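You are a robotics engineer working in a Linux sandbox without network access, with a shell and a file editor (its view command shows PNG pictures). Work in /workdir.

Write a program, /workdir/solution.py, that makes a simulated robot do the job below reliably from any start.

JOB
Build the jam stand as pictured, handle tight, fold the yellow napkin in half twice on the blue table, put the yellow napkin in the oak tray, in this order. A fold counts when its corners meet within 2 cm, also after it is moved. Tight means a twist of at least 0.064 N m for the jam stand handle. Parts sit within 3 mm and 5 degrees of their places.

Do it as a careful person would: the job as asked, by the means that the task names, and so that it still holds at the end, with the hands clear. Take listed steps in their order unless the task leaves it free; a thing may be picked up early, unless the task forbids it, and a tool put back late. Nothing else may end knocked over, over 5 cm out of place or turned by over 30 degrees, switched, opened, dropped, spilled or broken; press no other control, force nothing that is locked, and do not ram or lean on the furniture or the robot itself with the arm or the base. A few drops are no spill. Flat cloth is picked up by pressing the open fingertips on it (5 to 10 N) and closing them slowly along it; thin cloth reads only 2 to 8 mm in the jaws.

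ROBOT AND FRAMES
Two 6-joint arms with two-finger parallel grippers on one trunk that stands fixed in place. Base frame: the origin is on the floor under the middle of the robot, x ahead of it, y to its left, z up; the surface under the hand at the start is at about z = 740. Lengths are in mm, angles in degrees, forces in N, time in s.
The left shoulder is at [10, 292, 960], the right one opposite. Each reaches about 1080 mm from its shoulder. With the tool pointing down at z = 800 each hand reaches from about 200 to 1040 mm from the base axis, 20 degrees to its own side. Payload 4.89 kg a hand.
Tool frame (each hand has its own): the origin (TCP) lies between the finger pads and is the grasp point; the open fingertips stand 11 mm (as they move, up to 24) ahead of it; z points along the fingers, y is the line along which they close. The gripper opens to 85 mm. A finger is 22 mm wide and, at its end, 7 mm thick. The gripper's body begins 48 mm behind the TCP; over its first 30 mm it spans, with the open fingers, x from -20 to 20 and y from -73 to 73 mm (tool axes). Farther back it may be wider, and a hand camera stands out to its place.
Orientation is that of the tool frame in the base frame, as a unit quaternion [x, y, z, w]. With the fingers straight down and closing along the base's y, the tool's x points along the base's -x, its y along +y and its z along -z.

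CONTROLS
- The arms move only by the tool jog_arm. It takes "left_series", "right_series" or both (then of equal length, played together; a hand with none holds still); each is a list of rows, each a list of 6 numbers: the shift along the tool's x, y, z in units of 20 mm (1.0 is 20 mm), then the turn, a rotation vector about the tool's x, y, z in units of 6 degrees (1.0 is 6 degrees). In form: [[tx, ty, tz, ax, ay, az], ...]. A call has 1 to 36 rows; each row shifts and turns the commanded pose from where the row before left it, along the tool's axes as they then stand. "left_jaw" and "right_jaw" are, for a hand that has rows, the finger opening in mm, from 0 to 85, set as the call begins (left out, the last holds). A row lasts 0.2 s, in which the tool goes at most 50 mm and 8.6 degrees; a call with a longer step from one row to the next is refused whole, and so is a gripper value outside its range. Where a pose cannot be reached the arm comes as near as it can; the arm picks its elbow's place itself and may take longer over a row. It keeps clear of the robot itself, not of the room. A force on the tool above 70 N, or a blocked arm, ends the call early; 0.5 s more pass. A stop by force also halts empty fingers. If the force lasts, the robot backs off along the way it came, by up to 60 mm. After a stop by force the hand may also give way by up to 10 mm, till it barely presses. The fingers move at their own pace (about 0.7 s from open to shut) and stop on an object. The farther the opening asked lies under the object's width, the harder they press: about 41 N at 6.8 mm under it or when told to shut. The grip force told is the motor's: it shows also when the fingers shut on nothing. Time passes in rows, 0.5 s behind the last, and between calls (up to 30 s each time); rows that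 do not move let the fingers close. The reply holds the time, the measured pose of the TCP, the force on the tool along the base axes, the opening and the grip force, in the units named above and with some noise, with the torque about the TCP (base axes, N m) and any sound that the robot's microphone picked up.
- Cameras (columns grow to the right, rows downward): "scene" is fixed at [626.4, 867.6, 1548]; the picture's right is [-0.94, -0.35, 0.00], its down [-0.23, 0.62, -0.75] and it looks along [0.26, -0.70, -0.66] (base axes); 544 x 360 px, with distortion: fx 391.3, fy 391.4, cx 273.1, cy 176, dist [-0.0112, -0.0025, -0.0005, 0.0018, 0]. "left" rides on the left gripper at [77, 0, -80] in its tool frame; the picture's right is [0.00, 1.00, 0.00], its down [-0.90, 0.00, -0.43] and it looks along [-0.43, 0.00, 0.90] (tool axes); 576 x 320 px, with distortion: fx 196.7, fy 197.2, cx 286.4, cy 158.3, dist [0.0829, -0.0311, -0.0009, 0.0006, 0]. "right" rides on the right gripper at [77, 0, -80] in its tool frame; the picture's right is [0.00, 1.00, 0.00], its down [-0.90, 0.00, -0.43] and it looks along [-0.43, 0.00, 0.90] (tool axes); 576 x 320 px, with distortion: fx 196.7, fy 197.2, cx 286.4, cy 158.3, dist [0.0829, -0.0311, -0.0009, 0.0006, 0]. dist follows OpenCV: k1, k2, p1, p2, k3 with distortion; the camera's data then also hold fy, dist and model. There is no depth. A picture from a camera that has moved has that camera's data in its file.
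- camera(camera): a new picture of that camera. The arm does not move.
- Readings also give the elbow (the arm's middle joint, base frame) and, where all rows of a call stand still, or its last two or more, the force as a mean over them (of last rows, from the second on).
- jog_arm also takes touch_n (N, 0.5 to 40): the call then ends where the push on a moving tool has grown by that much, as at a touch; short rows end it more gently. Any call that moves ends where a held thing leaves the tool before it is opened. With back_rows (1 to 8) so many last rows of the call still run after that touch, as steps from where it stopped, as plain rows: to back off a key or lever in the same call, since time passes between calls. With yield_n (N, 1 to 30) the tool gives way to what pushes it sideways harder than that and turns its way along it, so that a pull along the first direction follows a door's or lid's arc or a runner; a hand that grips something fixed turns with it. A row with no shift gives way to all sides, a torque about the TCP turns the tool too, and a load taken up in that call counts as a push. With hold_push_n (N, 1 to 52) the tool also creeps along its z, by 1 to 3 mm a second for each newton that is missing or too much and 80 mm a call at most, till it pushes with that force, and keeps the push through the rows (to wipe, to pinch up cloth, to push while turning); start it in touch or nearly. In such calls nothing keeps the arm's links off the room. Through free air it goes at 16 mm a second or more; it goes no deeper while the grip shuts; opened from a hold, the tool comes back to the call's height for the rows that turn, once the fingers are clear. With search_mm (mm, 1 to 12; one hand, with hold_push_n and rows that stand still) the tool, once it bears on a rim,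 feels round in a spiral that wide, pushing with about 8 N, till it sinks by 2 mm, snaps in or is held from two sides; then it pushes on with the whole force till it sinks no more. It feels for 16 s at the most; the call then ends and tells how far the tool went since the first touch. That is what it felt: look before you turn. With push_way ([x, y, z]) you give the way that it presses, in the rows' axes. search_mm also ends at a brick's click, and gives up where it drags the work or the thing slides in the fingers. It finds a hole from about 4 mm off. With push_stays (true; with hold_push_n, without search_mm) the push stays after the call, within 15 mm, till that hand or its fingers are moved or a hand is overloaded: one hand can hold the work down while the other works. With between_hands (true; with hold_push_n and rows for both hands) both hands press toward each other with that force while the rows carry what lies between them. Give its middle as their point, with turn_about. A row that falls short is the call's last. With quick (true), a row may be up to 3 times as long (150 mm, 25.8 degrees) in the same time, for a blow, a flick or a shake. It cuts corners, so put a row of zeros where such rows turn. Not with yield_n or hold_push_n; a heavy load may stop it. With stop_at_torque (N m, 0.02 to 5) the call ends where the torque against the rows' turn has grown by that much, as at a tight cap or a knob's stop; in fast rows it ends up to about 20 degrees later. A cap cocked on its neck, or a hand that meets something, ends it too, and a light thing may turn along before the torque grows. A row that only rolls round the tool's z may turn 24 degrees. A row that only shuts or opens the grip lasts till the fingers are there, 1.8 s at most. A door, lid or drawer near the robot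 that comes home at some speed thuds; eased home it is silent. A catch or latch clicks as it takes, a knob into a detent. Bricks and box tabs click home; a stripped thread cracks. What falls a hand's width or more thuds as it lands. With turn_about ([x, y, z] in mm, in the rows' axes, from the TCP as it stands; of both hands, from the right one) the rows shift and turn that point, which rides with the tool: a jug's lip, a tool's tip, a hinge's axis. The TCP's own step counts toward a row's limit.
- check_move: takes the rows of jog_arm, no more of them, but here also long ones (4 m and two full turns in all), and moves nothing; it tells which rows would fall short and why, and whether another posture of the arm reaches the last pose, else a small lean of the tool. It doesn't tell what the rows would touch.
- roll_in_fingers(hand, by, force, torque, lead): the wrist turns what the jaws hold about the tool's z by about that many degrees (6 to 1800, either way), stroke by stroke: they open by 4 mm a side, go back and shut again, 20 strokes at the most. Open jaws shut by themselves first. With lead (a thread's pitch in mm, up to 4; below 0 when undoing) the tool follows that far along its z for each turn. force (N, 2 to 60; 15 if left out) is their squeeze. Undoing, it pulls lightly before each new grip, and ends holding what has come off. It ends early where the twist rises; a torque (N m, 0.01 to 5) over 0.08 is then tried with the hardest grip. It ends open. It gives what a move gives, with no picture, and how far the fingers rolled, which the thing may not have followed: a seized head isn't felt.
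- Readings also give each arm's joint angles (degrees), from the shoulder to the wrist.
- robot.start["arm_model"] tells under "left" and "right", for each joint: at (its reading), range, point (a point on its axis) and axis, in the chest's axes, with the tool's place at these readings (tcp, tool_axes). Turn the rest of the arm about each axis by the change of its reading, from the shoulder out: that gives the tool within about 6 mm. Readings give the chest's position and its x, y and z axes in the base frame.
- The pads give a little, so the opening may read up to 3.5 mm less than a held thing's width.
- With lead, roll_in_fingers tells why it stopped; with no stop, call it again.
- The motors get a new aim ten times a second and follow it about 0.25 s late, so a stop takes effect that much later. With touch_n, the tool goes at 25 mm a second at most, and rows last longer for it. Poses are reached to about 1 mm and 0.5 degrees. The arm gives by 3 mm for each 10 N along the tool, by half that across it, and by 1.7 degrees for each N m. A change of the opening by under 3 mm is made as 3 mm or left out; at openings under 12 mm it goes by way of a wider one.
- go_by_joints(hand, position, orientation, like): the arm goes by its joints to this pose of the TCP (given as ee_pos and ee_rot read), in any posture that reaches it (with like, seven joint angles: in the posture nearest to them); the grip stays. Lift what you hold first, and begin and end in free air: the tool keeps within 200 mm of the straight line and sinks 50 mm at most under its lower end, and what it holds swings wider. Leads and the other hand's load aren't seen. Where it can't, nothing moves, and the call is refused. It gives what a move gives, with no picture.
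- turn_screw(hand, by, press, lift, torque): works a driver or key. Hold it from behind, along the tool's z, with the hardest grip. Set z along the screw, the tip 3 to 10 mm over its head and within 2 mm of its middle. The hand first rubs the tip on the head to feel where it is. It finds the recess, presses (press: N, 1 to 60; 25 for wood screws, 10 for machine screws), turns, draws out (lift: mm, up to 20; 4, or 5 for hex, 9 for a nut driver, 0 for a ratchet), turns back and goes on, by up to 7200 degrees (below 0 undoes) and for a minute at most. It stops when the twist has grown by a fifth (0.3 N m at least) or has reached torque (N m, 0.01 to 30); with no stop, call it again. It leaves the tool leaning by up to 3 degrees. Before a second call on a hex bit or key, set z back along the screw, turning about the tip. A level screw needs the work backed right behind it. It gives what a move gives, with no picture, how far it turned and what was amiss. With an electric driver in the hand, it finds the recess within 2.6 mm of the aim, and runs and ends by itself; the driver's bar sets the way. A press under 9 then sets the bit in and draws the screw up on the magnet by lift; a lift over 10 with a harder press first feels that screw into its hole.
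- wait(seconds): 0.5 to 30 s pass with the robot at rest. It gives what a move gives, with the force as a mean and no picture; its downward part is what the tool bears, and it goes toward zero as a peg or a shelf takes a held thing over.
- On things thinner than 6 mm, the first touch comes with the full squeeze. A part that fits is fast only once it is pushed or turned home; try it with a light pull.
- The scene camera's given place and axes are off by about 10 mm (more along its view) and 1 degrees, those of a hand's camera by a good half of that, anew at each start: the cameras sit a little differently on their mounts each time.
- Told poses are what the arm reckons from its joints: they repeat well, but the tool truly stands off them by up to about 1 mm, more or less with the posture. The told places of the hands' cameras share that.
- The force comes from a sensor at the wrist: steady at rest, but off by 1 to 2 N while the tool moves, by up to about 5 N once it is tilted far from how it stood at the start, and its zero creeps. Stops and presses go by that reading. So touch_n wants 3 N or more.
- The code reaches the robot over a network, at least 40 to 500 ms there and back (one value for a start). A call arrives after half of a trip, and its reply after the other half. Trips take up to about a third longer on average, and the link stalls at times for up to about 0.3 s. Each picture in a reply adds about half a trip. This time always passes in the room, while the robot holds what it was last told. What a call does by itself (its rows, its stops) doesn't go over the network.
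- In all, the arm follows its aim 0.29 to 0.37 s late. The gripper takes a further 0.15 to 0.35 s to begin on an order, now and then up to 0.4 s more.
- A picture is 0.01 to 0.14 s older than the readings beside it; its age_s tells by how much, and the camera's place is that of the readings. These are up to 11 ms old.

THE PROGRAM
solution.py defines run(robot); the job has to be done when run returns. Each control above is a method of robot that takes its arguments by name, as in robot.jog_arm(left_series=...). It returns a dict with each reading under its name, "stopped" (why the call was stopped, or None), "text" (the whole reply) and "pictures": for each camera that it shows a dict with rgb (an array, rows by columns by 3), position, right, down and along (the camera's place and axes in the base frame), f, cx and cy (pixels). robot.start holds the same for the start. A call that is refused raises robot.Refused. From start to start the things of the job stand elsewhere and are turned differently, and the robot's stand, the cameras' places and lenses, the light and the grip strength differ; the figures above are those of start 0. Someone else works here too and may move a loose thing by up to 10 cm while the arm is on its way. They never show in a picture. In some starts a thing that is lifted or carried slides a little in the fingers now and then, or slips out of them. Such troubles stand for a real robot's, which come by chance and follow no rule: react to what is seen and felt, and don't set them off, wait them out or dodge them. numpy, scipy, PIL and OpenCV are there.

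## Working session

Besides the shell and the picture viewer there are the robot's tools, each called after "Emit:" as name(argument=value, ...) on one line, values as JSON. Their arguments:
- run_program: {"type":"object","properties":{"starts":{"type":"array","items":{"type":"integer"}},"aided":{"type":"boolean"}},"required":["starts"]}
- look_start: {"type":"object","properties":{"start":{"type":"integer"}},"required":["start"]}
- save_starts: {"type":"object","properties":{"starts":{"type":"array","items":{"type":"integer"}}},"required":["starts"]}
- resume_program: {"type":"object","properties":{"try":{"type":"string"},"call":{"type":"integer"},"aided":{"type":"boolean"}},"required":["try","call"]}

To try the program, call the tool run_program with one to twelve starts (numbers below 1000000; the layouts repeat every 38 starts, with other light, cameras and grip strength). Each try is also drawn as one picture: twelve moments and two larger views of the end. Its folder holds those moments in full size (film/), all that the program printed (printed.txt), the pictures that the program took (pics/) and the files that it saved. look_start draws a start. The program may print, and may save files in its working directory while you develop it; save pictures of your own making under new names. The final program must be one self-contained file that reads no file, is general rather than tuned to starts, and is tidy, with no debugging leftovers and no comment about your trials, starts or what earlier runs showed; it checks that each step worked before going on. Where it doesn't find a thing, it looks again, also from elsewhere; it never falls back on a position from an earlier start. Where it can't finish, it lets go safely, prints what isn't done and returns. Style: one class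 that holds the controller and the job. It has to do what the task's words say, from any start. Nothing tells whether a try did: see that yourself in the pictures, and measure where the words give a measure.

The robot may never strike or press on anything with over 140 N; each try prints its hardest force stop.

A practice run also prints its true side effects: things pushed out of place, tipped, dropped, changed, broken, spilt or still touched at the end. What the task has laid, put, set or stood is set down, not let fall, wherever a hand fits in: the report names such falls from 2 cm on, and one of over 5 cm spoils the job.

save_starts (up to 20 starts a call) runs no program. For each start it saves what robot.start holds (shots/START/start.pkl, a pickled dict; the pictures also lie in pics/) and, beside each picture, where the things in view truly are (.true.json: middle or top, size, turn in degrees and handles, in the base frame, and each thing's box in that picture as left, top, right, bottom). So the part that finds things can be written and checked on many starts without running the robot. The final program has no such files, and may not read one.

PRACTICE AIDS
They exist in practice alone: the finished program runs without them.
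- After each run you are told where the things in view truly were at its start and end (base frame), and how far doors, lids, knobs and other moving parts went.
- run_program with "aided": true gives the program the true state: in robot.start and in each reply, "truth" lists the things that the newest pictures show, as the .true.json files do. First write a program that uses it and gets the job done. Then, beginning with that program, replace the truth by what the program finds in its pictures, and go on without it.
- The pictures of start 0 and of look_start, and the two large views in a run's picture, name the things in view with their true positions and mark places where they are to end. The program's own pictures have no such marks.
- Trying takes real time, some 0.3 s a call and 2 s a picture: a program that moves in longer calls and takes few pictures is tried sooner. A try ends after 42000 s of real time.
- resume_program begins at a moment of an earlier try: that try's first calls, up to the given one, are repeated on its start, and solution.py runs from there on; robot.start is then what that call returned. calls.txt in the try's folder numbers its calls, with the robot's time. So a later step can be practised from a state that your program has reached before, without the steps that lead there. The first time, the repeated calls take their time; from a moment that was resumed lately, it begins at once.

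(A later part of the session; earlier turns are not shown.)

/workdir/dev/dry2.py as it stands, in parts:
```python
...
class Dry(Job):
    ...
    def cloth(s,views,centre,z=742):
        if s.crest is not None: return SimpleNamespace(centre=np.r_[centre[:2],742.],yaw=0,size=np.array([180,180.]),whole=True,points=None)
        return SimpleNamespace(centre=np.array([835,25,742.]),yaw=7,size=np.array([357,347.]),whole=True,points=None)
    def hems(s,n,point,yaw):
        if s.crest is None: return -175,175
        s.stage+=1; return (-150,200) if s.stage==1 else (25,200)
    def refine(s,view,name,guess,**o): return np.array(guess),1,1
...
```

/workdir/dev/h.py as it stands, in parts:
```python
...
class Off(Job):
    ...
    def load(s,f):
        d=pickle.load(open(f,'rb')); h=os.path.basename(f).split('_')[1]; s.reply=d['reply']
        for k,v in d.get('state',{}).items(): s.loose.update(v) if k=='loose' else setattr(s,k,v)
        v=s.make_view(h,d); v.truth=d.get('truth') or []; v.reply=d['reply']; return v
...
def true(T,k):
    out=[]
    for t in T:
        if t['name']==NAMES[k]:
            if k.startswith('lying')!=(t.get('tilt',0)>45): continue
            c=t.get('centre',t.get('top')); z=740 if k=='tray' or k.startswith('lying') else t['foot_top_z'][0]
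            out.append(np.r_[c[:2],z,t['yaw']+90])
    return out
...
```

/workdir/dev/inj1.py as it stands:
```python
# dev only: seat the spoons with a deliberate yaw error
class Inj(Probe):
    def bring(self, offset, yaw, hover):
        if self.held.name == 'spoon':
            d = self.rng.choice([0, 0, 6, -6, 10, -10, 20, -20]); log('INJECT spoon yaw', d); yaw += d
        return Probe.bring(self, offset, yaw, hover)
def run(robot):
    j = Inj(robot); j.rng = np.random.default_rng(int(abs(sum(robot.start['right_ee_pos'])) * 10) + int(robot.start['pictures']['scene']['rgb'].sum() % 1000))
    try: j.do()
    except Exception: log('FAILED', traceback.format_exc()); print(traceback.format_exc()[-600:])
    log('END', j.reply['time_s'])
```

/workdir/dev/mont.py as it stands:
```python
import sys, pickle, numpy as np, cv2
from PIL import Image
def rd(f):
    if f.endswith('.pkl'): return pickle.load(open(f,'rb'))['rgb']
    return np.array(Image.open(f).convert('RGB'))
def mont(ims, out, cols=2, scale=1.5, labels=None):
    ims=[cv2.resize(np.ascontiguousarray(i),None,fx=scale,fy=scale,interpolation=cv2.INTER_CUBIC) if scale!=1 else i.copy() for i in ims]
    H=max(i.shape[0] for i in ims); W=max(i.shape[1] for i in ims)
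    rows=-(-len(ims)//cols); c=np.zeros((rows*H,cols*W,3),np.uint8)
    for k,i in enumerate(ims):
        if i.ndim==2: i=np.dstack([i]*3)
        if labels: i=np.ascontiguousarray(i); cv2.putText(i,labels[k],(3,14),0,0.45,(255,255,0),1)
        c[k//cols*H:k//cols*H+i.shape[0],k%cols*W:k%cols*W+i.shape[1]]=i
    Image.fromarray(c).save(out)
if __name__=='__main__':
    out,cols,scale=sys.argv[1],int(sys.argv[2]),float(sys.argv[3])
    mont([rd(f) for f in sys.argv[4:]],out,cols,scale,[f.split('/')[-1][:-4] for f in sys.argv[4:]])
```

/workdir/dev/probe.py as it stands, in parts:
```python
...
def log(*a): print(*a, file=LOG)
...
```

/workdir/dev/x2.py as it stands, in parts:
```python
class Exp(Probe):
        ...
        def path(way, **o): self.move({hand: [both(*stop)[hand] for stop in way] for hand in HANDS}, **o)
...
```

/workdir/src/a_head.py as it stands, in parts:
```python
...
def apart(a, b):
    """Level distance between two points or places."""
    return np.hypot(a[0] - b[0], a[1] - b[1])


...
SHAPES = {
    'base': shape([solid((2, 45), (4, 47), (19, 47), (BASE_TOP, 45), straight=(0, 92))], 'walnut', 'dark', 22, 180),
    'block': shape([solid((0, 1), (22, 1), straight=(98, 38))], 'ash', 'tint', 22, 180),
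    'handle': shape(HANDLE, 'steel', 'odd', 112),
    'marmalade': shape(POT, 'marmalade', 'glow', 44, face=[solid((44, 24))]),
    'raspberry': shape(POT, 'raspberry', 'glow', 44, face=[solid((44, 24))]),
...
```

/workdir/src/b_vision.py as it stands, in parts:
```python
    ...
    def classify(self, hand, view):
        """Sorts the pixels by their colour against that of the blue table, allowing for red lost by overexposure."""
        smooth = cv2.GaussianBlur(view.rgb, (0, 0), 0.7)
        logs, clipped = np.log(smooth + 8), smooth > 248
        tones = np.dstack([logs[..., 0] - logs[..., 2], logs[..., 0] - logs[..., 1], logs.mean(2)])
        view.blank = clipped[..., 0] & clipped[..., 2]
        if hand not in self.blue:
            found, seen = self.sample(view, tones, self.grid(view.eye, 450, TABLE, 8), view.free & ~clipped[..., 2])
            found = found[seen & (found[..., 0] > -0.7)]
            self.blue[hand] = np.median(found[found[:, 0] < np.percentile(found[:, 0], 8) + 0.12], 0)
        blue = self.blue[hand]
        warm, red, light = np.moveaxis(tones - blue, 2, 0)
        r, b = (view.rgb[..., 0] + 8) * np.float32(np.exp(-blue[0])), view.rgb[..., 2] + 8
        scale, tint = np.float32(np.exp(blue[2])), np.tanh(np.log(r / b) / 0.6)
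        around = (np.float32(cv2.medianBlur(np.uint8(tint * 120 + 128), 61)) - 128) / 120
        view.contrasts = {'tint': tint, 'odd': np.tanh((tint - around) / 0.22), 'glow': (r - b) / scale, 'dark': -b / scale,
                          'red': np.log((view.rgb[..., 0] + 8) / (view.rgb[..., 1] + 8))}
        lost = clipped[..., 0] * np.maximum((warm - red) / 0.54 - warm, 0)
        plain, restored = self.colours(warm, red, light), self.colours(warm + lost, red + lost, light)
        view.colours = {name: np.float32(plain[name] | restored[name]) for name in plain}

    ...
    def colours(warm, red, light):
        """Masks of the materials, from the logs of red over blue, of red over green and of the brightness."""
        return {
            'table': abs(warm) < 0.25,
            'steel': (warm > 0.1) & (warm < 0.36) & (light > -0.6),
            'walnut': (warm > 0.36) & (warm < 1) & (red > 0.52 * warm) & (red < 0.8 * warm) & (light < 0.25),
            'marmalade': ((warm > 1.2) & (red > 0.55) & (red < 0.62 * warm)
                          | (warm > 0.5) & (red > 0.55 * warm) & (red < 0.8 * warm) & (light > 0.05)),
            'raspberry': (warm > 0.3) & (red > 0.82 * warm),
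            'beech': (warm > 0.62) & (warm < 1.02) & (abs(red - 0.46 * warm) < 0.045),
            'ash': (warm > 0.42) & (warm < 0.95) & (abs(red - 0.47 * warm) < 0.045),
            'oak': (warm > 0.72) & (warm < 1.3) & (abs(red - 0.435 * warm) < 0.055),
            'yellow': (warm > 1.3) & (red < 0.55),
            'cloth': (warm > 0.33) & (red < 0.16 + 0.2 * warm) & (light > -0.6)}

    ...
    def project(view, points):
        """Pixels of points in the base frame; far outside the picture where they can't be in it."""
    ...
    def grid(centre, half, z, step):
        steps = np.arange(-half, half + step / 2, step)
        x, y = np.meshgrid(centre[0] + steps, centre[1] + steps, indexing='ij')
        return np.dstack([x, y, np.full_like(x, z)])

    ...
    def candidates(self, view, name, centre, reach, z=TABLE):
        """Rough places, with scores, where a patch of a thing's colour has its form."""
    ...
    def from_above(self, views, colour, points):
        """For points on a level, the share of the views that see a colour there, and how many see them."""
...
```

```bash
cd /workdir
f(){ grep -v "^   AT" runs/029_start$1/log.txt | sed -e 's/the commanded pose.*//' -e 's/ F \[[^]]*\]//' | cut -c1-190; }
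echo == 29; f 29 | grep -B9 -A3 "did not get" | head -60; echo == 30; f 30 | sed -n '22,62p'
```

```text
== 29
   SITS base ('lid', (0, 53, 67)) False
   FIT lid [ 677.3 -384.3  807.    -9.5] moved [ 6.6  3.3 -0.   0. ] sight 1.00 match 0.22 off [-223.7  -95.3] yaw 6.5 z [740.0, 769.0] tilt 0
   SITS base ('lid', (0, -53, 67)) False
   PLAN handle [1042.5 -220.   740.    71.1] False -10 45
16 R 41.2 travel<take_lying<stand_handle [1016.8, -250.2, 832.7] w 60.4 0.1  
17 LOOK right confirm<take_lying<stand_handle
   FIT lying handle [1037.6 -230.3  740.  -114.7] moved [  -4.9  -10.2   -0.  -185.8] sight 1.00 match 0.64 off [-1.4 -0.3] yaw -5.7 z [728.0, 774.0] tilt 87
   PLAN handle [1037.6 -230.3  740.  -114.7] True 10 10
18 R 44.9 travel<take_lying<stand_handle [1011.5, -252.7, 834.9] w 60.4 0.1  ['right hand out of reach, approached as far as the arm can: row 12 (row 12: joint 3 at its end (1 is at the shou
HITCH Hitch('the right hand did not get to its aim')
19 R 46.5 withdraw<recover [1011.5, -252.9, 835.2] w 74.0 0.2  
20 R 48.9 withdraw<recover [968.3, -255.7, 1000.4] w 74.4 0.0  
21 R 51.6 withdraw<recover [579.8, -329.9, 1040.2] w 74.4 0.1  
--
   SITS base ('lid', (0, 53, 67)) False
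   FIT lid [ 678.3 -384.4  807.    -9.6] moved [ 7.1  3.1 -0.   0. ] sight 1.00 match 0.23 off [-222.7  -95.4] yaw 6.4 z [740.0, 769.0] tilt 0
   SITS base ('lid', (0, -53, 67)) False
   PLAN handle [1043.5 -219.6  740.    69.5] False -10 45
24 R 73.1 travel<take_lying<stand_handle [1017.1, -249.5, 832.4] w 60.0 0.1  
25 LOOK right confirm<take_lying<stand_handle
   FIT lying handle [1037.7 -230.4  740.  -114.7] moved [  -5.8  -10.7    0.  -184.3] sight 1.00 match 0.67 off [-1.3 -0.4] yaw -5.7 z [728.0, 774.0] tilt 87
   PLAN handle [1037.7 -230.4  740.  -114.7] True 10 10
26 R 77.0 travel<take_lying<stand_handle [1011.9, -252.3, 836.0] w 60.4 0.1  ['right hand out of reach, approached as far as the arm can: row 12 (row 12: joint 3 at its end (1 is at the shou
HITCH Hitch('the right hand did not get to its aim')
27 R 78.7 withdraw<recover [1011.9, -252.3, 835.7] w 74.0 0.1  
28 R 81.1 withdraw<recover [968.5, -255.3, 999.8] w 74.4 0.0  
29 R 83.7 withdraw<recover [579.5, -330.3, 1040.0] w 74.0 0.1  
== 30
   SITS base ('marmalade', (0, 53, 13)) False
   FIT raspberry [ 676.4 -362.5  753.    -3.1] moved [ 0.4 -8.4  0.  -0. ] sight 1.00 match 0.24 off [-126.6  -31.5] yaw -9.1 z [740.0, 800.0] tilt 0
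   SITS base ('raspberry', (0, -53, 13)) False
   FIT lid [ 679.2 -257.7  807.    -3.1] moved [-2.6 -9.5 -0.  -0. ] sight 0.90 match 0.17 off [-217.8   27.3] yaw 15.9 z [740.0, 769.0] tilt 0
   SITS base ('lid', (0, 53, 67)) False
   FIT lid [ 676.5 -351.1  807.    -3.1] moved [ 0.5  3.  -0.  -0. ] sight 0.90 match 0.22 off [-220.5  -66.1] yaw 15.9 z [740.0, 769.0] tilt 0
   SITS base ('lid', (0, -53, 67)) False
   PLAN handle [1029.8 -239.4  740.   -65.8] True 24 24
16 R 44.4 travel<take_lying<stand_handle [1010.7, -286.5, 836.1] w 60.5 0.1  
17 LOOK right confirm<take_lying<stand_handle
   FIT lying handle [1028.9 -239.9  740.   -65.2] moved [-0.9 -0.5  0.   0.5] sight 1.00 match 0.77 off [0.9 1.1] yaw -4.2 z [728.0, 774.0] tilt 87
   PLAN handle [1028.9 -239.9  740.   -65.2] True 24 24
18 R 47.3 take_lying<stand_handle [1023.1, -268.6, 791.3] w 20.5 0.0  
19 R 50.5 take_lying<stand_handle [1028.8, -259.2, 770.7] w 20.5 0.1 stopped in row 12 (right hand): the force on the tool changed by as much as was asked; 
20 R 52.3 take_lying<stand_handle [1028.9, -259.3, 770.8] w 13.2 0.0  
21 R 53.9 take_lying<stand_handle [1029.5, -258.3, 769.5] w 13.2 0.1 stopped in row 4 (right hand): the force on the tool changed by as much as was asked; 
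22 R 55.9 grip<take_lying<stand_handle [1029.5, -258.4, 769.6] w 9.9 38.2  
23 R 57.5 take_lying<stand_handle [1017.0, -277.9, 813.4] w 0.0 28.3 stopped in row 5 (right hand): the held thing left the tool; 
HITCH Hitch('stopped in row 5 (right hand): the held thing left the tool; 
24 R 59.4 withdraw<recover [1017.1, -278.0, 813.4] w 14.1 0.1  
25 R 62.0 withdraw<recover [995.4, -294.5, 1000.2] w 14.1 0.1  
26 R 64.8 withdraw<recover [579.8, -329.8, 1039.8] w 14.1 0.0  
27 R 68.9 travel<survey [810.1, -339.8, 1010.4] w 85.1 0.0  
28 LOOK right survey
   FIT handle [ 681.3 -302.6  762.    -3.1] moved [ 2.3 -1.3  0.   0. ] sight 0.86 match 0.23 off [-350.7  -65.6] yaw 60.9 z [729.0, 773.0] tilt 86
   SITS base ('handle', (0, 0, 22)) False
   FIT marmalade [ 681.  -248.4  753.    -3.1] moved [-0.8  0.  -0.   0. ] sight 1.00 match 0.26 off [-119.   -14.4] yaw -9.1 z [740.0, 800.0] tilt 0
   SITS base ('marmalade', (0, 53, 13)) False
   FIT raspberry [ 676.5 -362.3  753.    -3.1] moved [ 0.4 -8.   0.   0. ] sight 1.00 match 0.27 off [-126.5  -31.3] yaw -9.1 z [740.0, 800.0] tilt 0
   SITS base ('raspberry', (0, -53, 13)) False
   FIT lid [ 678.8 -252.3  807.    -3.1] moved [-3.  -3.9 -0.  -0. ] sight 0.89 match 0.10 off [-218.2   32.7] yaw 15.9 z [740.0, 769.0] tilt 0
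   SITS base ('lid', (0, 53, 67)) False
   FIT lid [ 676.5 -351.5  807.    -3.1] moved [ 0.4  2.7 -0.  -0. ] sight 0.92 match 0.22 off [-220.5  -66.5] yaw 15.9 z [740.0, 769.0] tilt 0
   SITS base ('lid', (0, -53, 67)) False
   PLAN handle [1035.8 -236.1  740.   -61.2] False 18 43
29 R 84.8 travel<take_lying<stand_handle [1012.3, -254.8, 841.7] w 60.1 0.1  
30 LOOK right confirm<take_lying<stand_handle
   FIT lying handle [1033.1 -236.4  740.   -62.3] moved [-2.6 -0.3  0.  -1.1] sight 1.00 match 0.79 off [1.1 0.6] yaw 1.7 z [729.0, 773.0] tilt 86
   PLAN handle [1033.1 -236.4  740.   -62.3] True 26 26
31 R 88.2 take_lying<stand_handle [1028.1, -266.2, 791.4] w 21.1 0.0  
32 R 91.5 take_lying<stand_handle [1034.4, -255.9, 770.9] w 21.1 0.1 stopped in row 12 (right hand): the force on the tool changed by as much as was asked; 
```

```bash
cd /workdir; f(){ grep -vE "^   (AT|SITS)|^   FIT (handle|lid|marm|rasp)" runs/029_start$1/log.txt | sed -e 's/the commanded pose.*//' -e 's/ F \[[^]]*\]//' -e 's/stopped in row/stop/' -e 's/the force on the tool changed by as much as was asked/TOUCH/'| cut -c1-170; }
echo == 30; f 30 | grep -A32 "^32 R"; echo == 27;  f 27 | grep -A14 "^16 R"; echo == 29; f 29 | grep -A14 "^29 R"; echo; for d in runs/029_*; do echo $d $(grep PLAN $d/log.txt | sed -n 2p | cut -c15-) $(grep -m1 -B1 "grip<take_lying" $d/log.txt | sed 's/.*stand_handle \(\[[^]]*\]\).* w \([0-9.]* [0-9.]*\).*/\1 \2/' | tail -1); done
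```

```text
== 30
32 R 91.5 take_lying<stand_handle [1034.4, -255.9, 770.9] w 21.1 0.1 stop 12 (right hand): TOUCH; 
33 R 93.3 take_lying<stand_handle [1034.4, -256.0, 770.9] w 14.1 0.2  
34 R 94.8 take_lying<stand_handle [1034.1, -255.2, 769.7] w 14.1 0.0 stop 3 (right hand): TOUCH; 
35 R 96.7 grip<take_lying<stand_handle [1034.2, -255.5, 769.7] w 9.7 37.7  
36 R 98.3 take_lying<stand_handle [1021.4, -276.7, 812.4] w 0.0 29.8 stop 5 (right hand): the held thing left the tool; 
HITCH Hitch('stop 5 (right hand): the held thing left the tool; 
37 R 100.2 withdraw<recover [1021.4, -276.5, 813.2] w 14.1 0.0  
38 R 102.9 withdraw<recover [998.6, -292.9, 999.8] w 14.1 0.1  
39 R 105.5 withdraw<recover [579.6, -329.8, 1040.1] w 14.1 0.1  
40 R 109.6 travel<survey [809.9, -340.4, 1008.5] w 85.1 0.1  
41 LOOK right survey
   PLAN handle [ 995.9 -253.2  740.   -58.4] True 16 16
42 R 121.8 travel<take_lying<stand_handle [994.1, -297.5, 841.2] w 60.5 0.0  
43 LOOK right confirm<take_lying<stand_handle
   FIT lying handle [ 993.9 -252.3  740.   -58.3] moved [-2.   0.9  0.   0.1] sight 1.00 match 0.74 off [0.9 0.7] yaw 9.7 z [729.0, 773.0] tilt 86
   PLAN handle [ 993.9 -252.3  740.   -58.3] True 16 16
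44 R 124.6 take_lying<stand_handle [996.2, -278.5, 793.7] w 20.5 0.0  
45 R 127.9 take_lying<stand_handle [998.9, -269.7, 769.7] w 20.5 0.1 stop 13 (right hand): TOUCH; 
46 R 129.6 take_lying<stand_handle [999.0, -269.8, 769.8] w 13.2 0.0  
47 R 131.1 take_lying<stand_handle [998.8, -269.0, 768.9] w 13.2 0.1 stop 4 (right hand): TOUCH; 
48 R 132.9 grip<take_lying<stand_handle [998.9, -269.1, 768.9] w 9.9 37.9  
49 R 134.8 take_lying<stand_handle [994.5, -286.7, 815.3] w 9.9 37.7  
50 R 141.0 travel<bring<stand_handle [648.3, -301.6, 872.4] w 9.9 38.1  
51 LOOK right confirm<bring<stand_handle
   FIT base [ 678.8 -301.   740.    -2. ] moved [-0.2  0.2  0.   1.1] sight 0.23 match 1.00 off [-0.2  1. ] yaw 1.0 z [740.0, 771.0] tilt 0
52 R 143.3 touch_down<stand_handle [662.4, -288.2, 851.4] w 9.9 37.6  
53 R 146.0 touch_down<stand_handle [662.1, -288.2, 838.0] w 9.9 38.1 stop 10 (right hand): TOUCH; 
   TOUCH 0.0
54 R 147.9 touch_down<seat<stand_handle [662.0, -303.5, 855.2] w 9.9 37.9  
55 R 150.6 touch_down<seat<stand_handle [662.3, -303.0, 841.1] w 9.9 37.9 stop 10 (right hand): TOUCH; 
   TOUCH 0.1
56 R 152.4 release<stand_handle [662.2, -303.0, 840.9] w 23.5 0.1  
57 R 154.1 release<stand_handle [605.0, -307.3, 860.4] w 23.5 0.0  
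== 27
16 R 38.1 travel<take_lying<stand_handle [981.3, -355.8, 841.7] w 60.4 0.0  
17 LOOK right confirm<take_lying<stand_handle
   FIT lying handle [ 980.5 -316.1  740.   -63. ] moved [-1.2 -0.2  0.   0.1] sight 1.00 match 0.78 off [1.5 0.9] yaw -5.0 z [728.0, 774.0] tilt 87
   PLAN handle [ 980.5 -316.1  740.   -63. ] True 12 12
18 R 40.6 take_lying<stand_handle [983.7, -340.6, 794.9] w 20.4 0.1  
19 R 43.9 take_lying<stand_handle [985.3, -331.5, 769.3] w 20.0 0.1 stop 13 (right hand): TOUCH; 
20 R 45.7 grip<take_lying<stand_handle [985.3, -331.6, 769.3] w 9.6 41.6  
21 R 47.5 take_lying<stand_handle [982.0, -347.8, 816.4] w 9.6 42.2  
22 R 50.2 travel<bring<stand_handle [951.8, -315.4, 888.6] w 0.0 31.4 stop 7 (right hand): the held thing left the tool; 
HITCH Hitch('stop 7 (right hand): the held thing left the tool; 
23 R 52.0 withdraw<recover [951.9, -315.6, 888.4] w 14.0 0.1  
24 R 54.0 withdraw<recover [945.2, -324.7, 999.9] w 14.0 0.1  
25 R 56.2 withdraw<recover [579.4, -330.5, 1040.7] w 14.0 0.1  
26 R 60.4 travel<survey [809.9, -339.1, 1007.9] w 84.8 0.0  
27 LOOK right survey
== 29
29 R 83.7 withdraw<recover [579.5, -330.3, 1040.0] w 74.0 0.1  
30 R 87.2 travel<survey [810.3, -340.6, 1010.1] w 85.2 0.1  
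31 LOOK right survey
   PLAN handle [1041.8 -224.   740.  -113.6] True 12 12
32 R 103.0 travel<take_lying<stand_handle [1010.6, -249.7, 841.9] w 60.0 0.0  
33 LOOK right confirm<take_lying<stand_handle
   FIT lying handle [1038.  -230.   740.  -114.5] moved [-3.8 -6.   0.  -0.9] sight 1.00 match 0.69 off [-1.  0.] yaw -5.5 z [728.0, 774.0] tilt 87
   PLAN handle [1038.  -230.   740.  -114.5] True 10 10
34 R 105.3 take_lying<stand_handle [1021.5, -248.8, 794.3] w 19.9 0.0  
35 R 108.6 take_lying<stand_handle [1030.1, -242.9, 768.1] w 20.4 0.3 stop 14 (right hand): TOUCH; 
36 R 110.3 grip<take_lying<stand_handle [1030.0, -242.8, 768.1] w 9.6 33.1  
37 R 111.9 take_lying<stand_handle [1017.2, -250.8, 815.8] w 9.6 33.0  
38 R 118.4 travel<bring<stand_handle [652.4, -339.1, 872.9] w 9.6 33.1  
39 LOOK right confirm<bring<stand_handle
   FIT base [ 677.6 -335.6  740.    -9.1] moved [-2.2 -0.2 -0.   0.5] sight 0.32 match 0.94 off [-3.4 -0.6] yaw -0.1 z [740.0, 771.0] tilt 0

runs/029_start111 [ 961.6 -286.5 740. -72.5] True 4 4 [964.4, -301.5, 767.1] 10.0 37.1
runs/029_start18 [1001.1 -260.9 740. -85.6] True 8 8 [999.8, -277.0, 767.5] 9.6 42.5
runs/029_start25 [1041.6 -274.9 740. -101.1] True 14 14 [1034.4, -290.6, 769.5] 9.6 32.2
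runs/029_start26 [ 985.5 -272.2 740. -82.8] True 6 6 [986.0, -288.6, 767.0] 9.6 33.8
runs/029_start27 [ 980.5 -316.1 740. -63. ] True 12 12 [985.3, -331.6, 769.3] 9.6 41.6
runs/029_start28 [1016.2 -271.4 740. -86.9] True 10 10 [1013.9, -287.9, 768.3] 9.6 40.8
runs/029_start29 [1037.6 -230.3 740. -114.7] True 10 10 [1030.0, -242.8, 768.1] 9.6 33.1
runs/029_start30 [1028.9 -239.9 740. -65.2] True 24 24 [1029.5, -258.4, 769.6] 9.9 38.2
runs/029_start31 [1031.5 -250.1 740. -122.3] True 6 6 [1022.0, -262.9, 766.9] 9.5 30.9
runs/029_start32 [ 966.9 -277.7 740. -69.1] True 6 6 [971.2, -292.3, 766.8] 9.5 34.0
runs/029_start33 [1043.6 -213.8 740. -74.8] True 24 24 [1041.4, -231.7, 767.9] 10.0 35.8
runs/029_start58 [ 998.4 -287.6 740. -114.1] True 0 0 [992.2, -301.9, 766.6] 9.9 34.0
```

```bash
cd /workdir; f(){ grep -vE "^   (AT|SITS)" runs/029_start$1/log.txt | sed -e 's/the commanded pose.*//' -e 's/stopped in row/stop/' -e 's/the force on the tool changed by as much as was asked/TOUCH/' -e 's/touch_down<seat<fit_part/td/' -e 's/(right hand)//' | cut -c1-150; }
f 31 | grep -B101 -A1 "HITCH" | grep -vE "td .* [0-9.]+ +$" | grep -v "^   TOUCH" | cut -c1-130 | head -24;  f 31 | grep -B95 "HITCH" | grep "^   TOUCH" | tr -d '\n' | sed 's/ *TOUCH//g'; echo; f 31 | grep -A42 "HITCH" | grep -E "FIT (lid|base)|TOUCH |grip" | head -20
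```

```text
82 R 243.4 travel<survey [809.0, -339.9, 1010.1] F [-0.57, 0.51, -0.09] w 85.2 0.0  
83 LOOK right survey
84 R 247.3 travel<take_standing<fit_part [892.5, -272.0, 838.5] F [0.38, 0.4, 0.38] w 34.8 0.1  
85 LOOK right confirm<take_standing<fit_part
   FIT lid [ 892.1 -271.   740.    -0. ] moved [-0.6  0.2 -0.  -0. ] sight 0.97 match 1.00 off [-0.9 -2. ] yaw -6.0 z [740.0, 769.
86 R 250.9 come_down<take_standing<fit_part [892.6, -270.5, 778.9] F [-0.5, -0.1, 0.9] w 34.5 0.1  
87 R 252.7 grip<take_standing<fit_part [892.6, -270.5, 779.1] F [-0.42, -0.01, 1.11] w 17.5 27.1  
88 R 254.2 take_standing<fit_part [892.6, -270.5, 801.8] F [0.0, -0.1, -0.8] w 17.5 26.9  
89 R 258.9 travel<bring<fit_part [686.4, -268.2, 873.2] F [0.37, 0.55, 0.28] w 17.5 27.3  
90 LOOK right confirm<bring<fit_part
   FIT base [ 681.3 -319.6  740.    -5.2] moved [-0.4  0.   0.   0.4] sight 0.43 match 1.00 off [-0.7 -1.6] yaw 0.8 z [740.0, 771.
92 R 262.8 td [686.7, -266.3, 850.6] F [0.5, 1.2, 0.5] w 17.5 27.0 stop 9 : TOUCH; 
94 R 266.0 td [685.9, -267.1, 851.0] F [0.1, 0.3, 1.1] w 17.5 27.7 stop 7 : TOUCH; 
96 R 269.2 td [688.4, -268.4, 850.7] F [-1.1, 0.9, 1.2] w 17.5 27.0 stop 7 : TOUCH; 
98 R 272.6 td [687.6, -265.1, 849.2] F [-0.1, 0.8, 0.3] w 17.2 27.1 stop 8 : TOUCH; 
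100 R 275.8 td [687.0, -264.4, 849.4] F [0.5, -0.3, 1.3] w 17.2 26.3 stop 7 : TOUCH; 
102 R 279.1 td [686.8, -264.8, 849.2] F [0.6, 0.7, 1.8] w 17.2 27.1 stop 7 : TOUCH; 
104 R 282.4 td [687.8, -265.1, 849.4] F [-0.4, 0.6, 1.2] w 17.2 26.5 stop 7 : TOUCH; 
106 R 285.8 td [688.5, -264.2, 849.6] F [-0.3, 0.4, 0.5] w 17.2 27.2 stop 7 : TOUCH; 
108 R 289.0 td [688.2, -266.0, 849.8] F [-0.6, 0.9, 0.9] w 17.2 26.8 stop 7 : TOUCH; 
110 R 292.2 td [688.6, -265.0, 849.4] F [-0.8, 0.4, 0.9] w 17.2 27.3 stop 7 : TOUCH; 
112 R 295.5 td [687.2, -266.3, 849.7] F [0.2, 0.9, 0.4] w 17.2 26.8 stop 6 : TOUCH; 
114 R 298.8 td [687.9, -264.4, 848.9] F [0.0, -0.1, 1.6] w 17.2 27.2 stop 7 : TOUCH; 
116 R 301.8 td [688.5, -265.9, 849.9] F [-0.1, 1.2, 0.5] w 17.2 27.2 stop 6 : TOUCH; 
 4.5 4.9 4.6 3.1 3.3 3.1 3.3 3.5 3.7 3.3 3.6 2.8 3.8 3.2 3.3 3.1 3.7 2.9 3.0 2.9 3.1 4.8 3.0 2.9 3.0 2.6 2.5 3.0 2.5 3.0
   TOUCH 2.9
   FIT lid [ 685.6 -269.8  807.    -5.7] moved [-1.1 -2.8 -0.  -0. ] sight 0.88 match 0.35 off [-208.4    1.2] yaw -5.7 z [740.0, 769.0] tilt 0
   FIT lid [ 673.4 -373.   807.    -5.7] moved [-2.8 -0.6 -0.  -0. ] sight 0.94 match 0.34 off [-220.6 -102. ] yaw -5.7 z [740.0, 769.0] tilt 0
   FIT lid [ 892.6 -272.6  740.    -0. ] moved [-0.4 -0.  -0.   0. ] sight 0.94 match 1.00 off [-1.4 -1.6] yaw -0.0 z [740.0, 769.0] tilt 0
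164 R 391.7 grip<take_standing<fit_part [892.6, -272.6, 779.4] F [-0.01, 0.14, 0.5] w 17.2 29.0  
   FIT base [ 681.1 -319.4  740.    -5.4] moved [-0.3  0.3  0.   0.3] sight 0.43 match 1.00 off [-0.9 -1.4] yaw 0.6 z [740.0, 771.0] tilt 0
   TOUCH -0.1
   FIT lid [ 686.3 -266.3  807.    -5.6] moved [-0.1  0.5 -0.  -0. ] sight 0.85 match 1.00 off [-0.7 -1.3] yaw 44.4 z [807.0, 836.0] tilt 0
   FIT lid [ 959.7 -385.5  740.    -0. ] moved [-0.4 -0.5 -0.  -0. ] sight 1.00 match 1.00 off [-1.3 -2.5] yaw 21.0 z [740.0, 769.0] tilt 0
178 R 420.8 grip<take_standing<fit_part [959.9, -385.2, 780.1] F [0.25, -0.52, 0.91] w 17.5 31.1  
   FIT base [ 680.9 -318.9  740.    -5. ] moved [-0.3  0.7  0.   0.5] sight 0.47 match 1.00 off [-1.1 -0.9] yaw 1.0 z [740.0, 771.0] tilt 0
```

```bash
cd /workdir; f(){ cat runs/029_start$1/log.txt | sed -e 's/the commanded pose.*//' -e 's/ F \[[^]]*\]//' -e 's/stopped in row/stop/' | cut -c1-170; }
f 32 | grep -E "marmalade|HITCH|LOOK right (survey|confirm)" | head -40
```

```text
15 LOOK right survey
   FIT marmalade [ 691.9 -229.3  753.     3.5] moved [-2.8 -2.7 -0.   0. ] sight 1.00 match 0.32 off [-183.1  -41.3] yaw 8.5 z [740.0, 800.0] tilt 0
   SITS base ('marmalade', (0, 53, 13)) False
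   AT lying marmalade [ 876.1 -190.9  740.    70.8] off [ 1.1 -2.9] yaw 75.8 z [740.0, 800.0] tilt 0
17 LOOK right confirm<take_lying<stand_handle
23 LOOK right confirm<bring<stand_handle
35 LOOK right survey
   AT lying marmalade [ 875.4 -190.8  740.    64.7] off [ 0.4 -2.8] yaw 69.7 z [740.0, 800.0] tilt 0
37 LOOK right confirm<tighten_handle
47 LOOK right survey
   AT lying marmalade [ 875.3 -190.6  740.    64.7] off [ 0.3 -2.6] yaw 69.7 z [740.0, 800.0] tilt 0
   PLAN marmalade [ 875.3 -190.6  740.    64.7] False 0 25
49 LOOK right confirm<take_lying<fit_part
   FIT lying marmalade [ 873.2 -186.4  740.    67. ] moved [-2.1  4.2 -0.   2.3] sight 1.00 match 0.28 off [-1.8  1.6] yaw 72.0 z [740.0, 800.0] tilt 0
HITCH Hitch('the lying marmalade is no longer where it was')
54 LOOK right survey
   FIT marmalade [ 693.9 -229.2  753.     3.5] moved [-2.1 -2.2 -0.   0. ] sight 0.73 match 0.40 off [-181.1  -41.2] yaw 8.5 z [740.0, 800.0] tilt 0
   SITS base ('marmalade', (0, 53, 13)) False
   AT lying marmalade [ 882.3 -181.7  740.     2.7] off [7.3 6.3] yaw 7.7 z [740.0, 800.0] tilt 0
   PLAN marmalade [ 882.3 -181.7  740.     2.7] False 0 22
56 LOOK right confirm<take_lying<fit_part
   FIT lying marmalade [ 876.4 -183.6  740.     4.8] moved [-5.8 -1.9 -0.   2.1] sight 1.00 match 0.33 off [1.4 4.4] yaw 9.8 z [740.0, 800.0] tilt 0
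HITCH Hitch('the lying marmalade is no longer where it was')
61 LOOK right survey
   FIT marmalade [ 693.2 -230.1  753.     3.4] moved [-2.7 -3.1  0.  -0. ] sight 0.71 match 0.40 off [-181.8  -42.1] yaw 8.4 z [740.0, 800.0] tilt 0
   SITS base ('marmalade', (0, 53, 13)) False
63 LOOK right survey
   FIT marmalade [ 695.8 -227.   753.     3.4] moved [0. 0. 0. 0.] sight 0.00 match 0.00 off [-179.2  -39. ] yaw 8.4 z [740.0, 800.0] tilt 0
   SITS base ('marmalade', (0, 53, 13)) False
   AT marmalade [ 874.9 -187.8  740.     0. ] off [-0.1  0.2] yaw 5.0 z [740.0, 800.0] tilt 0
65 LOOK right confirm<take_standing<fit_part
   FIT marmalade [ 874.9 -187.4  740.     0. ] moved [-0.   0.4  0.   0. ] sight 1.00 match 0.78 off [-0.1  0.6] yaw 5.0 z [740.0, 800.0] tilt 0
70 LOOK right confirm<bring<fit_part
   FIT marmalade [ 694.6 -226.8  753.     3.2] moved [-0.9  0.4  0.  -0. ] sight 1.00 match 0.98 off [0.6 1.2] yaw 49.2 z [753.0, 813.0] tilt 0
   SITS base ('marmalade', (0, 53, 13)) True
81 LOOK right survey
83 LOOK right confirm<take_standing<fit_part
88 LOOK right confirm<bring<fit_part
101 LOOK right survey
103 LOOK right confirm<take_standing<fit_part
```

```bash
cd /workdir/dev; for d in ../runs/029_*; do echo -n "$(awk '/^   TOUCH/{n++} /release</{if(n){printf "%d ", n}; n=0}' $d/log.txt) | "; done; echo; cat > v24.py <<'E'
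from h import *
from mont import mont
f=glob.glob('../runs/029_start32/p015*')[0]; j=Off(); v=j.load(f)
for form in ('marmalade','lying marmalade'):
    for g,sc in j.candidates(v,form,np.array([805,-340.]),290):
        print(form,g,round(sc,2),j.refine(v,form,g))
t=true(v.truth,'marmalade')[0]; print(t,j.refine(v,'marmalade',t))
u=j.project(v,t[:3]+(0,0,30)).astype(int); sl=np.s_[max(u[1]-45,0):u[1]+45,max(u[0]-60,0):u[0]+60]
nm=lambda a:np.uint8(np.clip((a-a[sl].min())/(np.ptp(a[sl])+1e-6),0,1)*255)
mont([v.rgb.astype(np.uint8)[sl],nm(v.contrasts['glow'])[sl],nm(v.contrasts['red'])[sl],np.uint8(v.colours['marmalade']*255)[sl]],'../view/a.png',4,3)
E
python v24.py; python mont.py ../view/b.png 2 1 ../runs/029_start18/p*look_at_napkin-fold_again*
```

```text
2 3 3 1 1 1 1  | 3 1 5 1 1 1 1  | 4 3 3 1 1 1 1  | 2 4 4 1 1 1 1  | 6 1 4 1 1 1 4  | 2 1 2 1 1 1 2  | 3 1 3 1 1 1 1  | 2 1 1 1 1 1 1  | 2 6 2 31 1 1 1 1  | 4 3 4 1 1 1 1  | 10 1 6 1 1 1 1  | 3 1 7 1 1 1 1  | 
marmalade [ 875. -186.  740.    0.] 0.9 (array([ 874.83, -186.75,  740.  ,   -0.  ]), np.float64(0.6976744186046512), np.float64(0.5666666666666667))
lying marmalade [ 883.76 -179.24  740.     90.  ] 0.85 (array([ 876.12, -190.86,  740.  ,   70.85]), np.float64(0.7272727272727273), np.float64(0.65))
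[ 875. -188.  740.   -5.] (array([ 879.28, -182.91,  740.  ,   -5.  ]), np.float64(0.6744186046511628), np.float64(0.5172413793103449))
```

View /workdir/view/a.png

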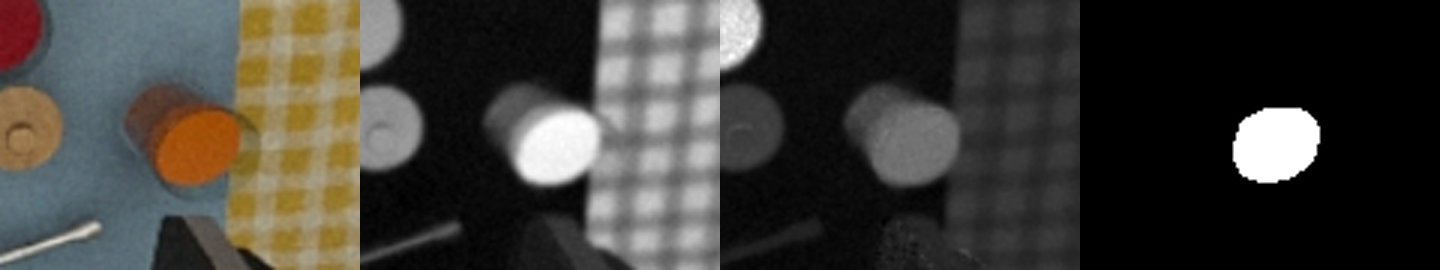

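View /workdir/view/b.png

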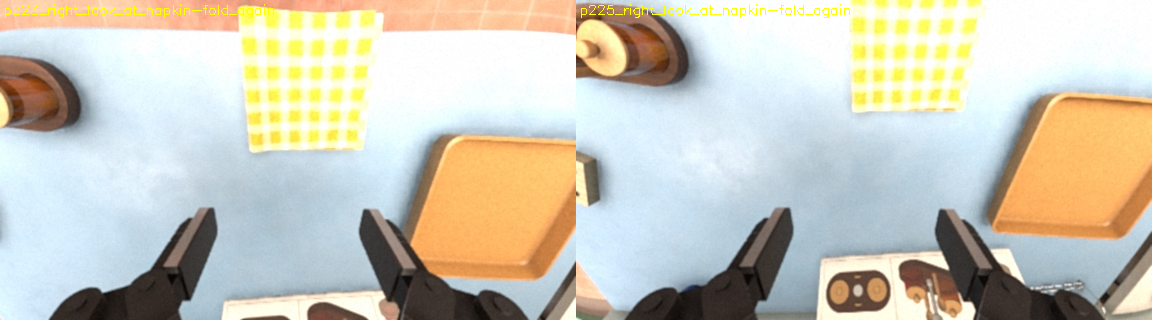

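```bash
cd /workdir/dev; cat > v25.py <<'E'
from h import *
from mont import mont
fs=sorted(glob.glob('../runs/029_start18/p*look_at_napkin-fold_again*')); j=Off(); vs=[j.load(f) for f in fs]
print(j.blue)
v=vs[0]; print(v.rgb[60:75:2,290:312:3].astype(int).reshape(-1,3)[::5].tolist())
pts=j.grid((680,100),160,742,1.5)
ims=[]
for c in ('cloth','yellow'):
    sh,ct=j.from_above(vs,c,pts); ims.append(np.uint8(sh*255)); print(c,sh.sum())
ims.append(np.uint8(ct*120))
mont(ims+[np.uint8(v.colours['cloth']*255)[:214,200:414],np.uint8(v.colours['yellow']*255)[:214,200:414],np.uint8(v.blank*255)[:214,200:414]],'../view/a.png',6,1.2)
print(j.cloth(vs,(680,100)))
E
python v25.py
```

```text
{'right': array([-0.16, -0.1 ,  5.36], dtype=float32), 'left': array([-0.21, -0.13,  5.31], dtype=float32)}
[[255, 254, 222], [255, 255, 255], [255, 255, 220], [253, 254, 245], [254, 255, 250], [255, 255, 162], [255, 255, 242], [252, 253, 119], [253, 252, 101], [255, 255, 214], [255, 253, 80], [253, 254, 122], [254, 254, 179]]
cloth 10700.0224609375
yellow 129.4072265625
None
```

View /workdir/view/a.png

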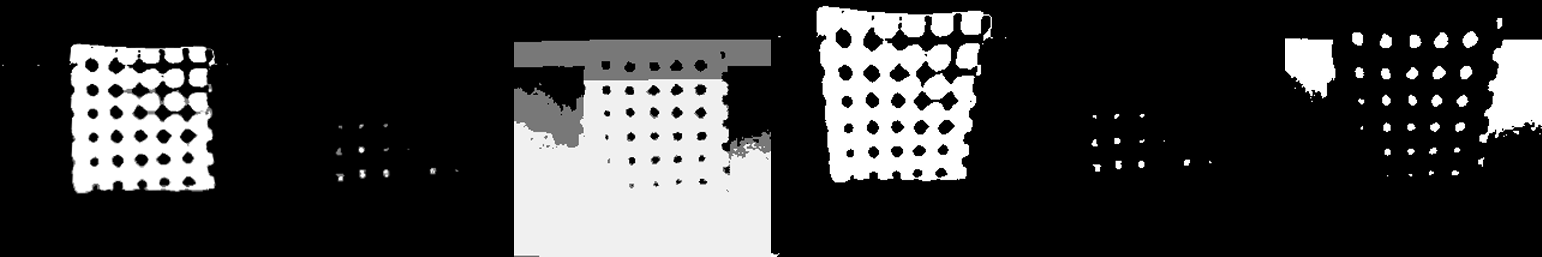

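```bash
cd /workdir; cp -r src /tmp/src_029; python - <<'E'
import re
def sub(f,a,b):
    s=open('src/'+f).read(); assert s.count(a)==1,(f,a,s.count(a)); open('src/'+f,'w').write(s.replace(a,b))
sub('b_vision.py',"""            'yellow': (warm > 1.3) & (red < 0.55),
""","""            'yellow': (warm > 0.8) & (red < 0.16 + 0.2 * warm),
""")
sub('b_vision.py',"""        r, b = (view.rgb[..., 0] + 8) * np.float32(np.exp(-blue[0])), view.rgb[..., 2] + 8
""","""        r, g, b = np.moveaxis((view.rgb + 8) * np.float32(np.exp([-blue[0], blue[1] - blue[0], 0])), 2, 0)
""")
sub('b_vision.py',"""                          'red': np.log((view.rgb[..., 0] + 8) / (view.rgb[..., 1] + 8))}
""","""                          'red': np.log(r / g), 'red glow': (r - g) / scale}
""")
E
cd dev; cat > v26.py <<'E'
from h import *
import random
fs=sorted(glob.glob('../runs/029_*/p*survey*')+glob.glob('../runs/021_*/p*survey*')+glob.glob('../runs/029_*/p*confirm-take_standing*')+glob.glob('../runs/029_*/p*right_fit_part*'))
random.seed(1); random.shuffle(fs); res={}
for f in fs[:170]+glob.glob('../runs/029_start32/p0*survey*'):
    j=Off(); v=j.load(f); kind=os.path.basename(f).split('_')[2][:6]
    for n in ('marmalade','raspberry'):
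        for t in true(v.truth,n):
            if any(apart(t,l)<10 for l in true(v.truth,'lid')): continue
            for c in ('glow','red glow'):
                SHAPES[n].contrast=c; p,s,m=j.refine(v,n,t+(2,-2,0,0))
                if s>.5: res.setdefault((kind,n,int(t[2]),c),[]).append([*(p-t)[:2],m])
for k in sorted(res):
    a=np.array(res[k]); print(k,len(a),'mean',a[:,:2].mean(0),'rms',np.sqrt((a[:,:2]**2).mean(0)),'max',abs(a[:,:2]).max(0),'match min/10%/med',np.percentile(a[:,2],[0,10,50]))
E
python v26.py; python v25.py | tail -1 | cut -c1-10; python - <<'E'
from h import *
fs=sorted(glob.glob('../runs/029_start18/p*look_at_napkin-fold_again*')); j=Off(); vs=[j.load(f) for f in fs]
for k in (1,2):
    n=j.cloth(vs[:k],(680,100)); print(n.centre,n.size,n.whole,j.hems(n,(618,0),0))
print([t['own_corners'] for t in vs[0].truth if 'own_corners' in t])
E
```

```text
('confir', 'marmalade', 740, 'glow') 4 mean [2.   0.14] rms [3.57 1.43] max [7.1  2.21] match min/10%/med [0.42 0.52 0.77]
('confir', 'marmalade', 740, 'red glow') 4 mean [1.96 0.15] rms [3.56 1.48] max [7.09 2.31] match min/10%/med [0.4  0.5  0.83]
('confir', 'marmalade', 753, 'glow') 3 mean [0.51 0.61] rms [0.74 0.79] max [1.21 1.25] match min/10%/med [0.94 0.95 0.96]
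('confir', 'marmalade', 753, 'red glow') 3 mean [0.52 0.7 ] rms [0.76 0.88] max [1.24 1.39] match min/10%/med [0.96 0.97 0.99]
('confir', 'raspberry', 740, 'glow') 4 mean [-0.1   1.04] rms [0.45 1.1 ] max [0.65 1.37] match min/10%/med [0.8  0.84 0.95]
('confir', 'raspberry', 740, 'red glow') 4 mean [-0.09  1.07] rms [0.45 1.15] max [0.64 1.5 ] match min/10%/med [0.83 0.85 0.91]
('fit', 'marmalade', 753, 'glow') 9 mean [-0.04 -0.21] rms [0.41 0.57] max [0.57 1.  ] match min/10%/med [0.84 0.9  0.98]
('fit', 'marmalade', 753, 'red glow') 9 mean [ 0.02 -0.19] rms [0.39 0.59] max [0.6  1.02] match min/10%/med [0.94 0.96 1.  ]
('fit', 'raspberry', 740, 'glow') 2 mean [-0.36  0.92] rms [0.4  1.21] max [0.54 1.71] match min/10%/med [1. 1. 1.]
('fit', 'raspberry', 740, 'red glow') 2 mean [-0.32  0.95] rms [0.33 1.26] max [0.39 1.78] match min/10%/med [0.83 0.85 0.92]
('fit', 'raspberry', 753, 'glow') 4 mean [-0.83  0.85] rms [0.86 0.89] max [1.07 1.22] match min/10%/med [0.77 0.8  0.88]
('fit', 'raspberry', 753, 'red glow') 4 mean [-0.85  0.77] rms [0.89 0.82] max [1.09 1.11] match min/10%/med [0.79 0.81 0.86]
('survey', 'marmalade', 740, 'glow') 33 mean [0.72 1.49] rms [1.55 2.21] max [4.41 5.51] match min/10%/med [0.5  0.58 0.94]
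('survey', 'marmalade', 740, 'red glow') 33 mean [0.12 0.76] rms [0.66 1.13] max [2.09 2.65] match min/10%/med [0.84 0.88 0.98]
('survey', 'marmalade', 753, 'glow') 16 mean [0.32 0.93] rms [1.14 1.74] max [2.76 4.32] match min/10%/med [0.27 0.59 0.9 ]
('survey', 'marmalade', 753, 'red glow') 16 mean [0.41 1.14] rms [1.28 1.96] max [3.34 4.48] match min/10%/med [0.25 0.41 0.89]
('survey', 'raspberry', 740, 'glow') 46 mean [0.31 0.42] rms [0.73 0.99] max [1.45 2.33] match min/10%/med [1. 1. 1.]
('survey', 'raspberry', 740, 'red glow') 46 mean [0.28 0.42] rms [0.73 0.99] max [1.49 2.3 ] match min/10%/med [1. 1. 1.]
('survey', 'raspberry', 753, 'glow') 12 mean [-0.2  -1.87] rms [1.84 3.48] max [5.16 9.1 ] match min/10%/med [0.24 0.33 1.  ]
('survey', 'raspberry', 753, 'red glow') 12 mean [-0.19 -1.9 ] rms [1.54 3.59] max [3.6  9.02] match min/10%/med [0.2  0.33 1.  ]
       [75
[679.7  117.29 742.  ] [155.81 175.99] False (np.float64(27.5), np.float64(202.5))
[679.51 116.99 742.  ] [155.85 175.18] False (np.float64(27.59375), np.float64(197.90625))
[[[581.0, 205.0, 735.0], [581.0, 194.0, 737.0], [579.0, 195.0, 737.0], [581.0, 204.0, 735.0]]]
```

```bash
cd /workdir; grep -h "out of reach" runs/029_*/log.txt | cut -c1-520 | head -3;  grep -B12 -A3 "not seen in its hole" runs/029_start29/log.txt | cut -c1-170 | tail -8
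```

```text
18 R 44.9 travel<take_lying<stand_handle [1011.5, -252.7, 834.9] F [-0.4, 0.0, -0.3] w 60.4 0.1  ['right hand out of reach, approached as far as the arm can: row 12 (row 12: joint 3 at its end (1 is at the shoulder); short by 2.0 mm and 8.0 degrees)']
26 R 77.0 travel<take_lying<stand_handle [1011.9, -252.3, 836.0] F [-0.6, -0.9, 0.4] w 60.4 0.1  ['right hand out of reach, approached as far as the arm can: row 12 (row 12: joint 3 at its end (1 is at the shoulder); short by 1.0 mm and 6.0 degrees)']
140 R 402.2 straighten_spoon<fit_part [709.6, -341.6, 912.5] F [0.1, 0.6, -0.6] w 40.0 0.1  
141 R 406.9 travel<straighten_spoon<fit_part [710.1, -341.6, 926.1] F [-0.08, -0.11, -0.44] w 60.0 0.1  
142 LOOK right straighten_spoon<fit_part
   FIT spoon [ 710.7 -347.4  746.   -28.4] moved [  1.5  -5.3   0.  -18.3] sight 1.00 match 0.46 off [ 0.7 -5.4] yaw -15.4 z [746.0, 862.0] tilt 0
HITCH Hitch('the spoon is not seen in its hole')
143 R 408.7 withdraw<recover [710.1, -341.6, 926.1] F [-0.11, -0.21, -0.5] w 74.0 0.0  
144 R 410.2 withdraw<recover [709.9, -341.8, 1000.9] F [-0.1, 0.6, 0.2] w 74.0 0.1  
145 R 413.0 withdraw<recover [579.3, -330.1, 1039.9] F [0.0, -0.5, -0.3] w 74.0 0.0  
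```

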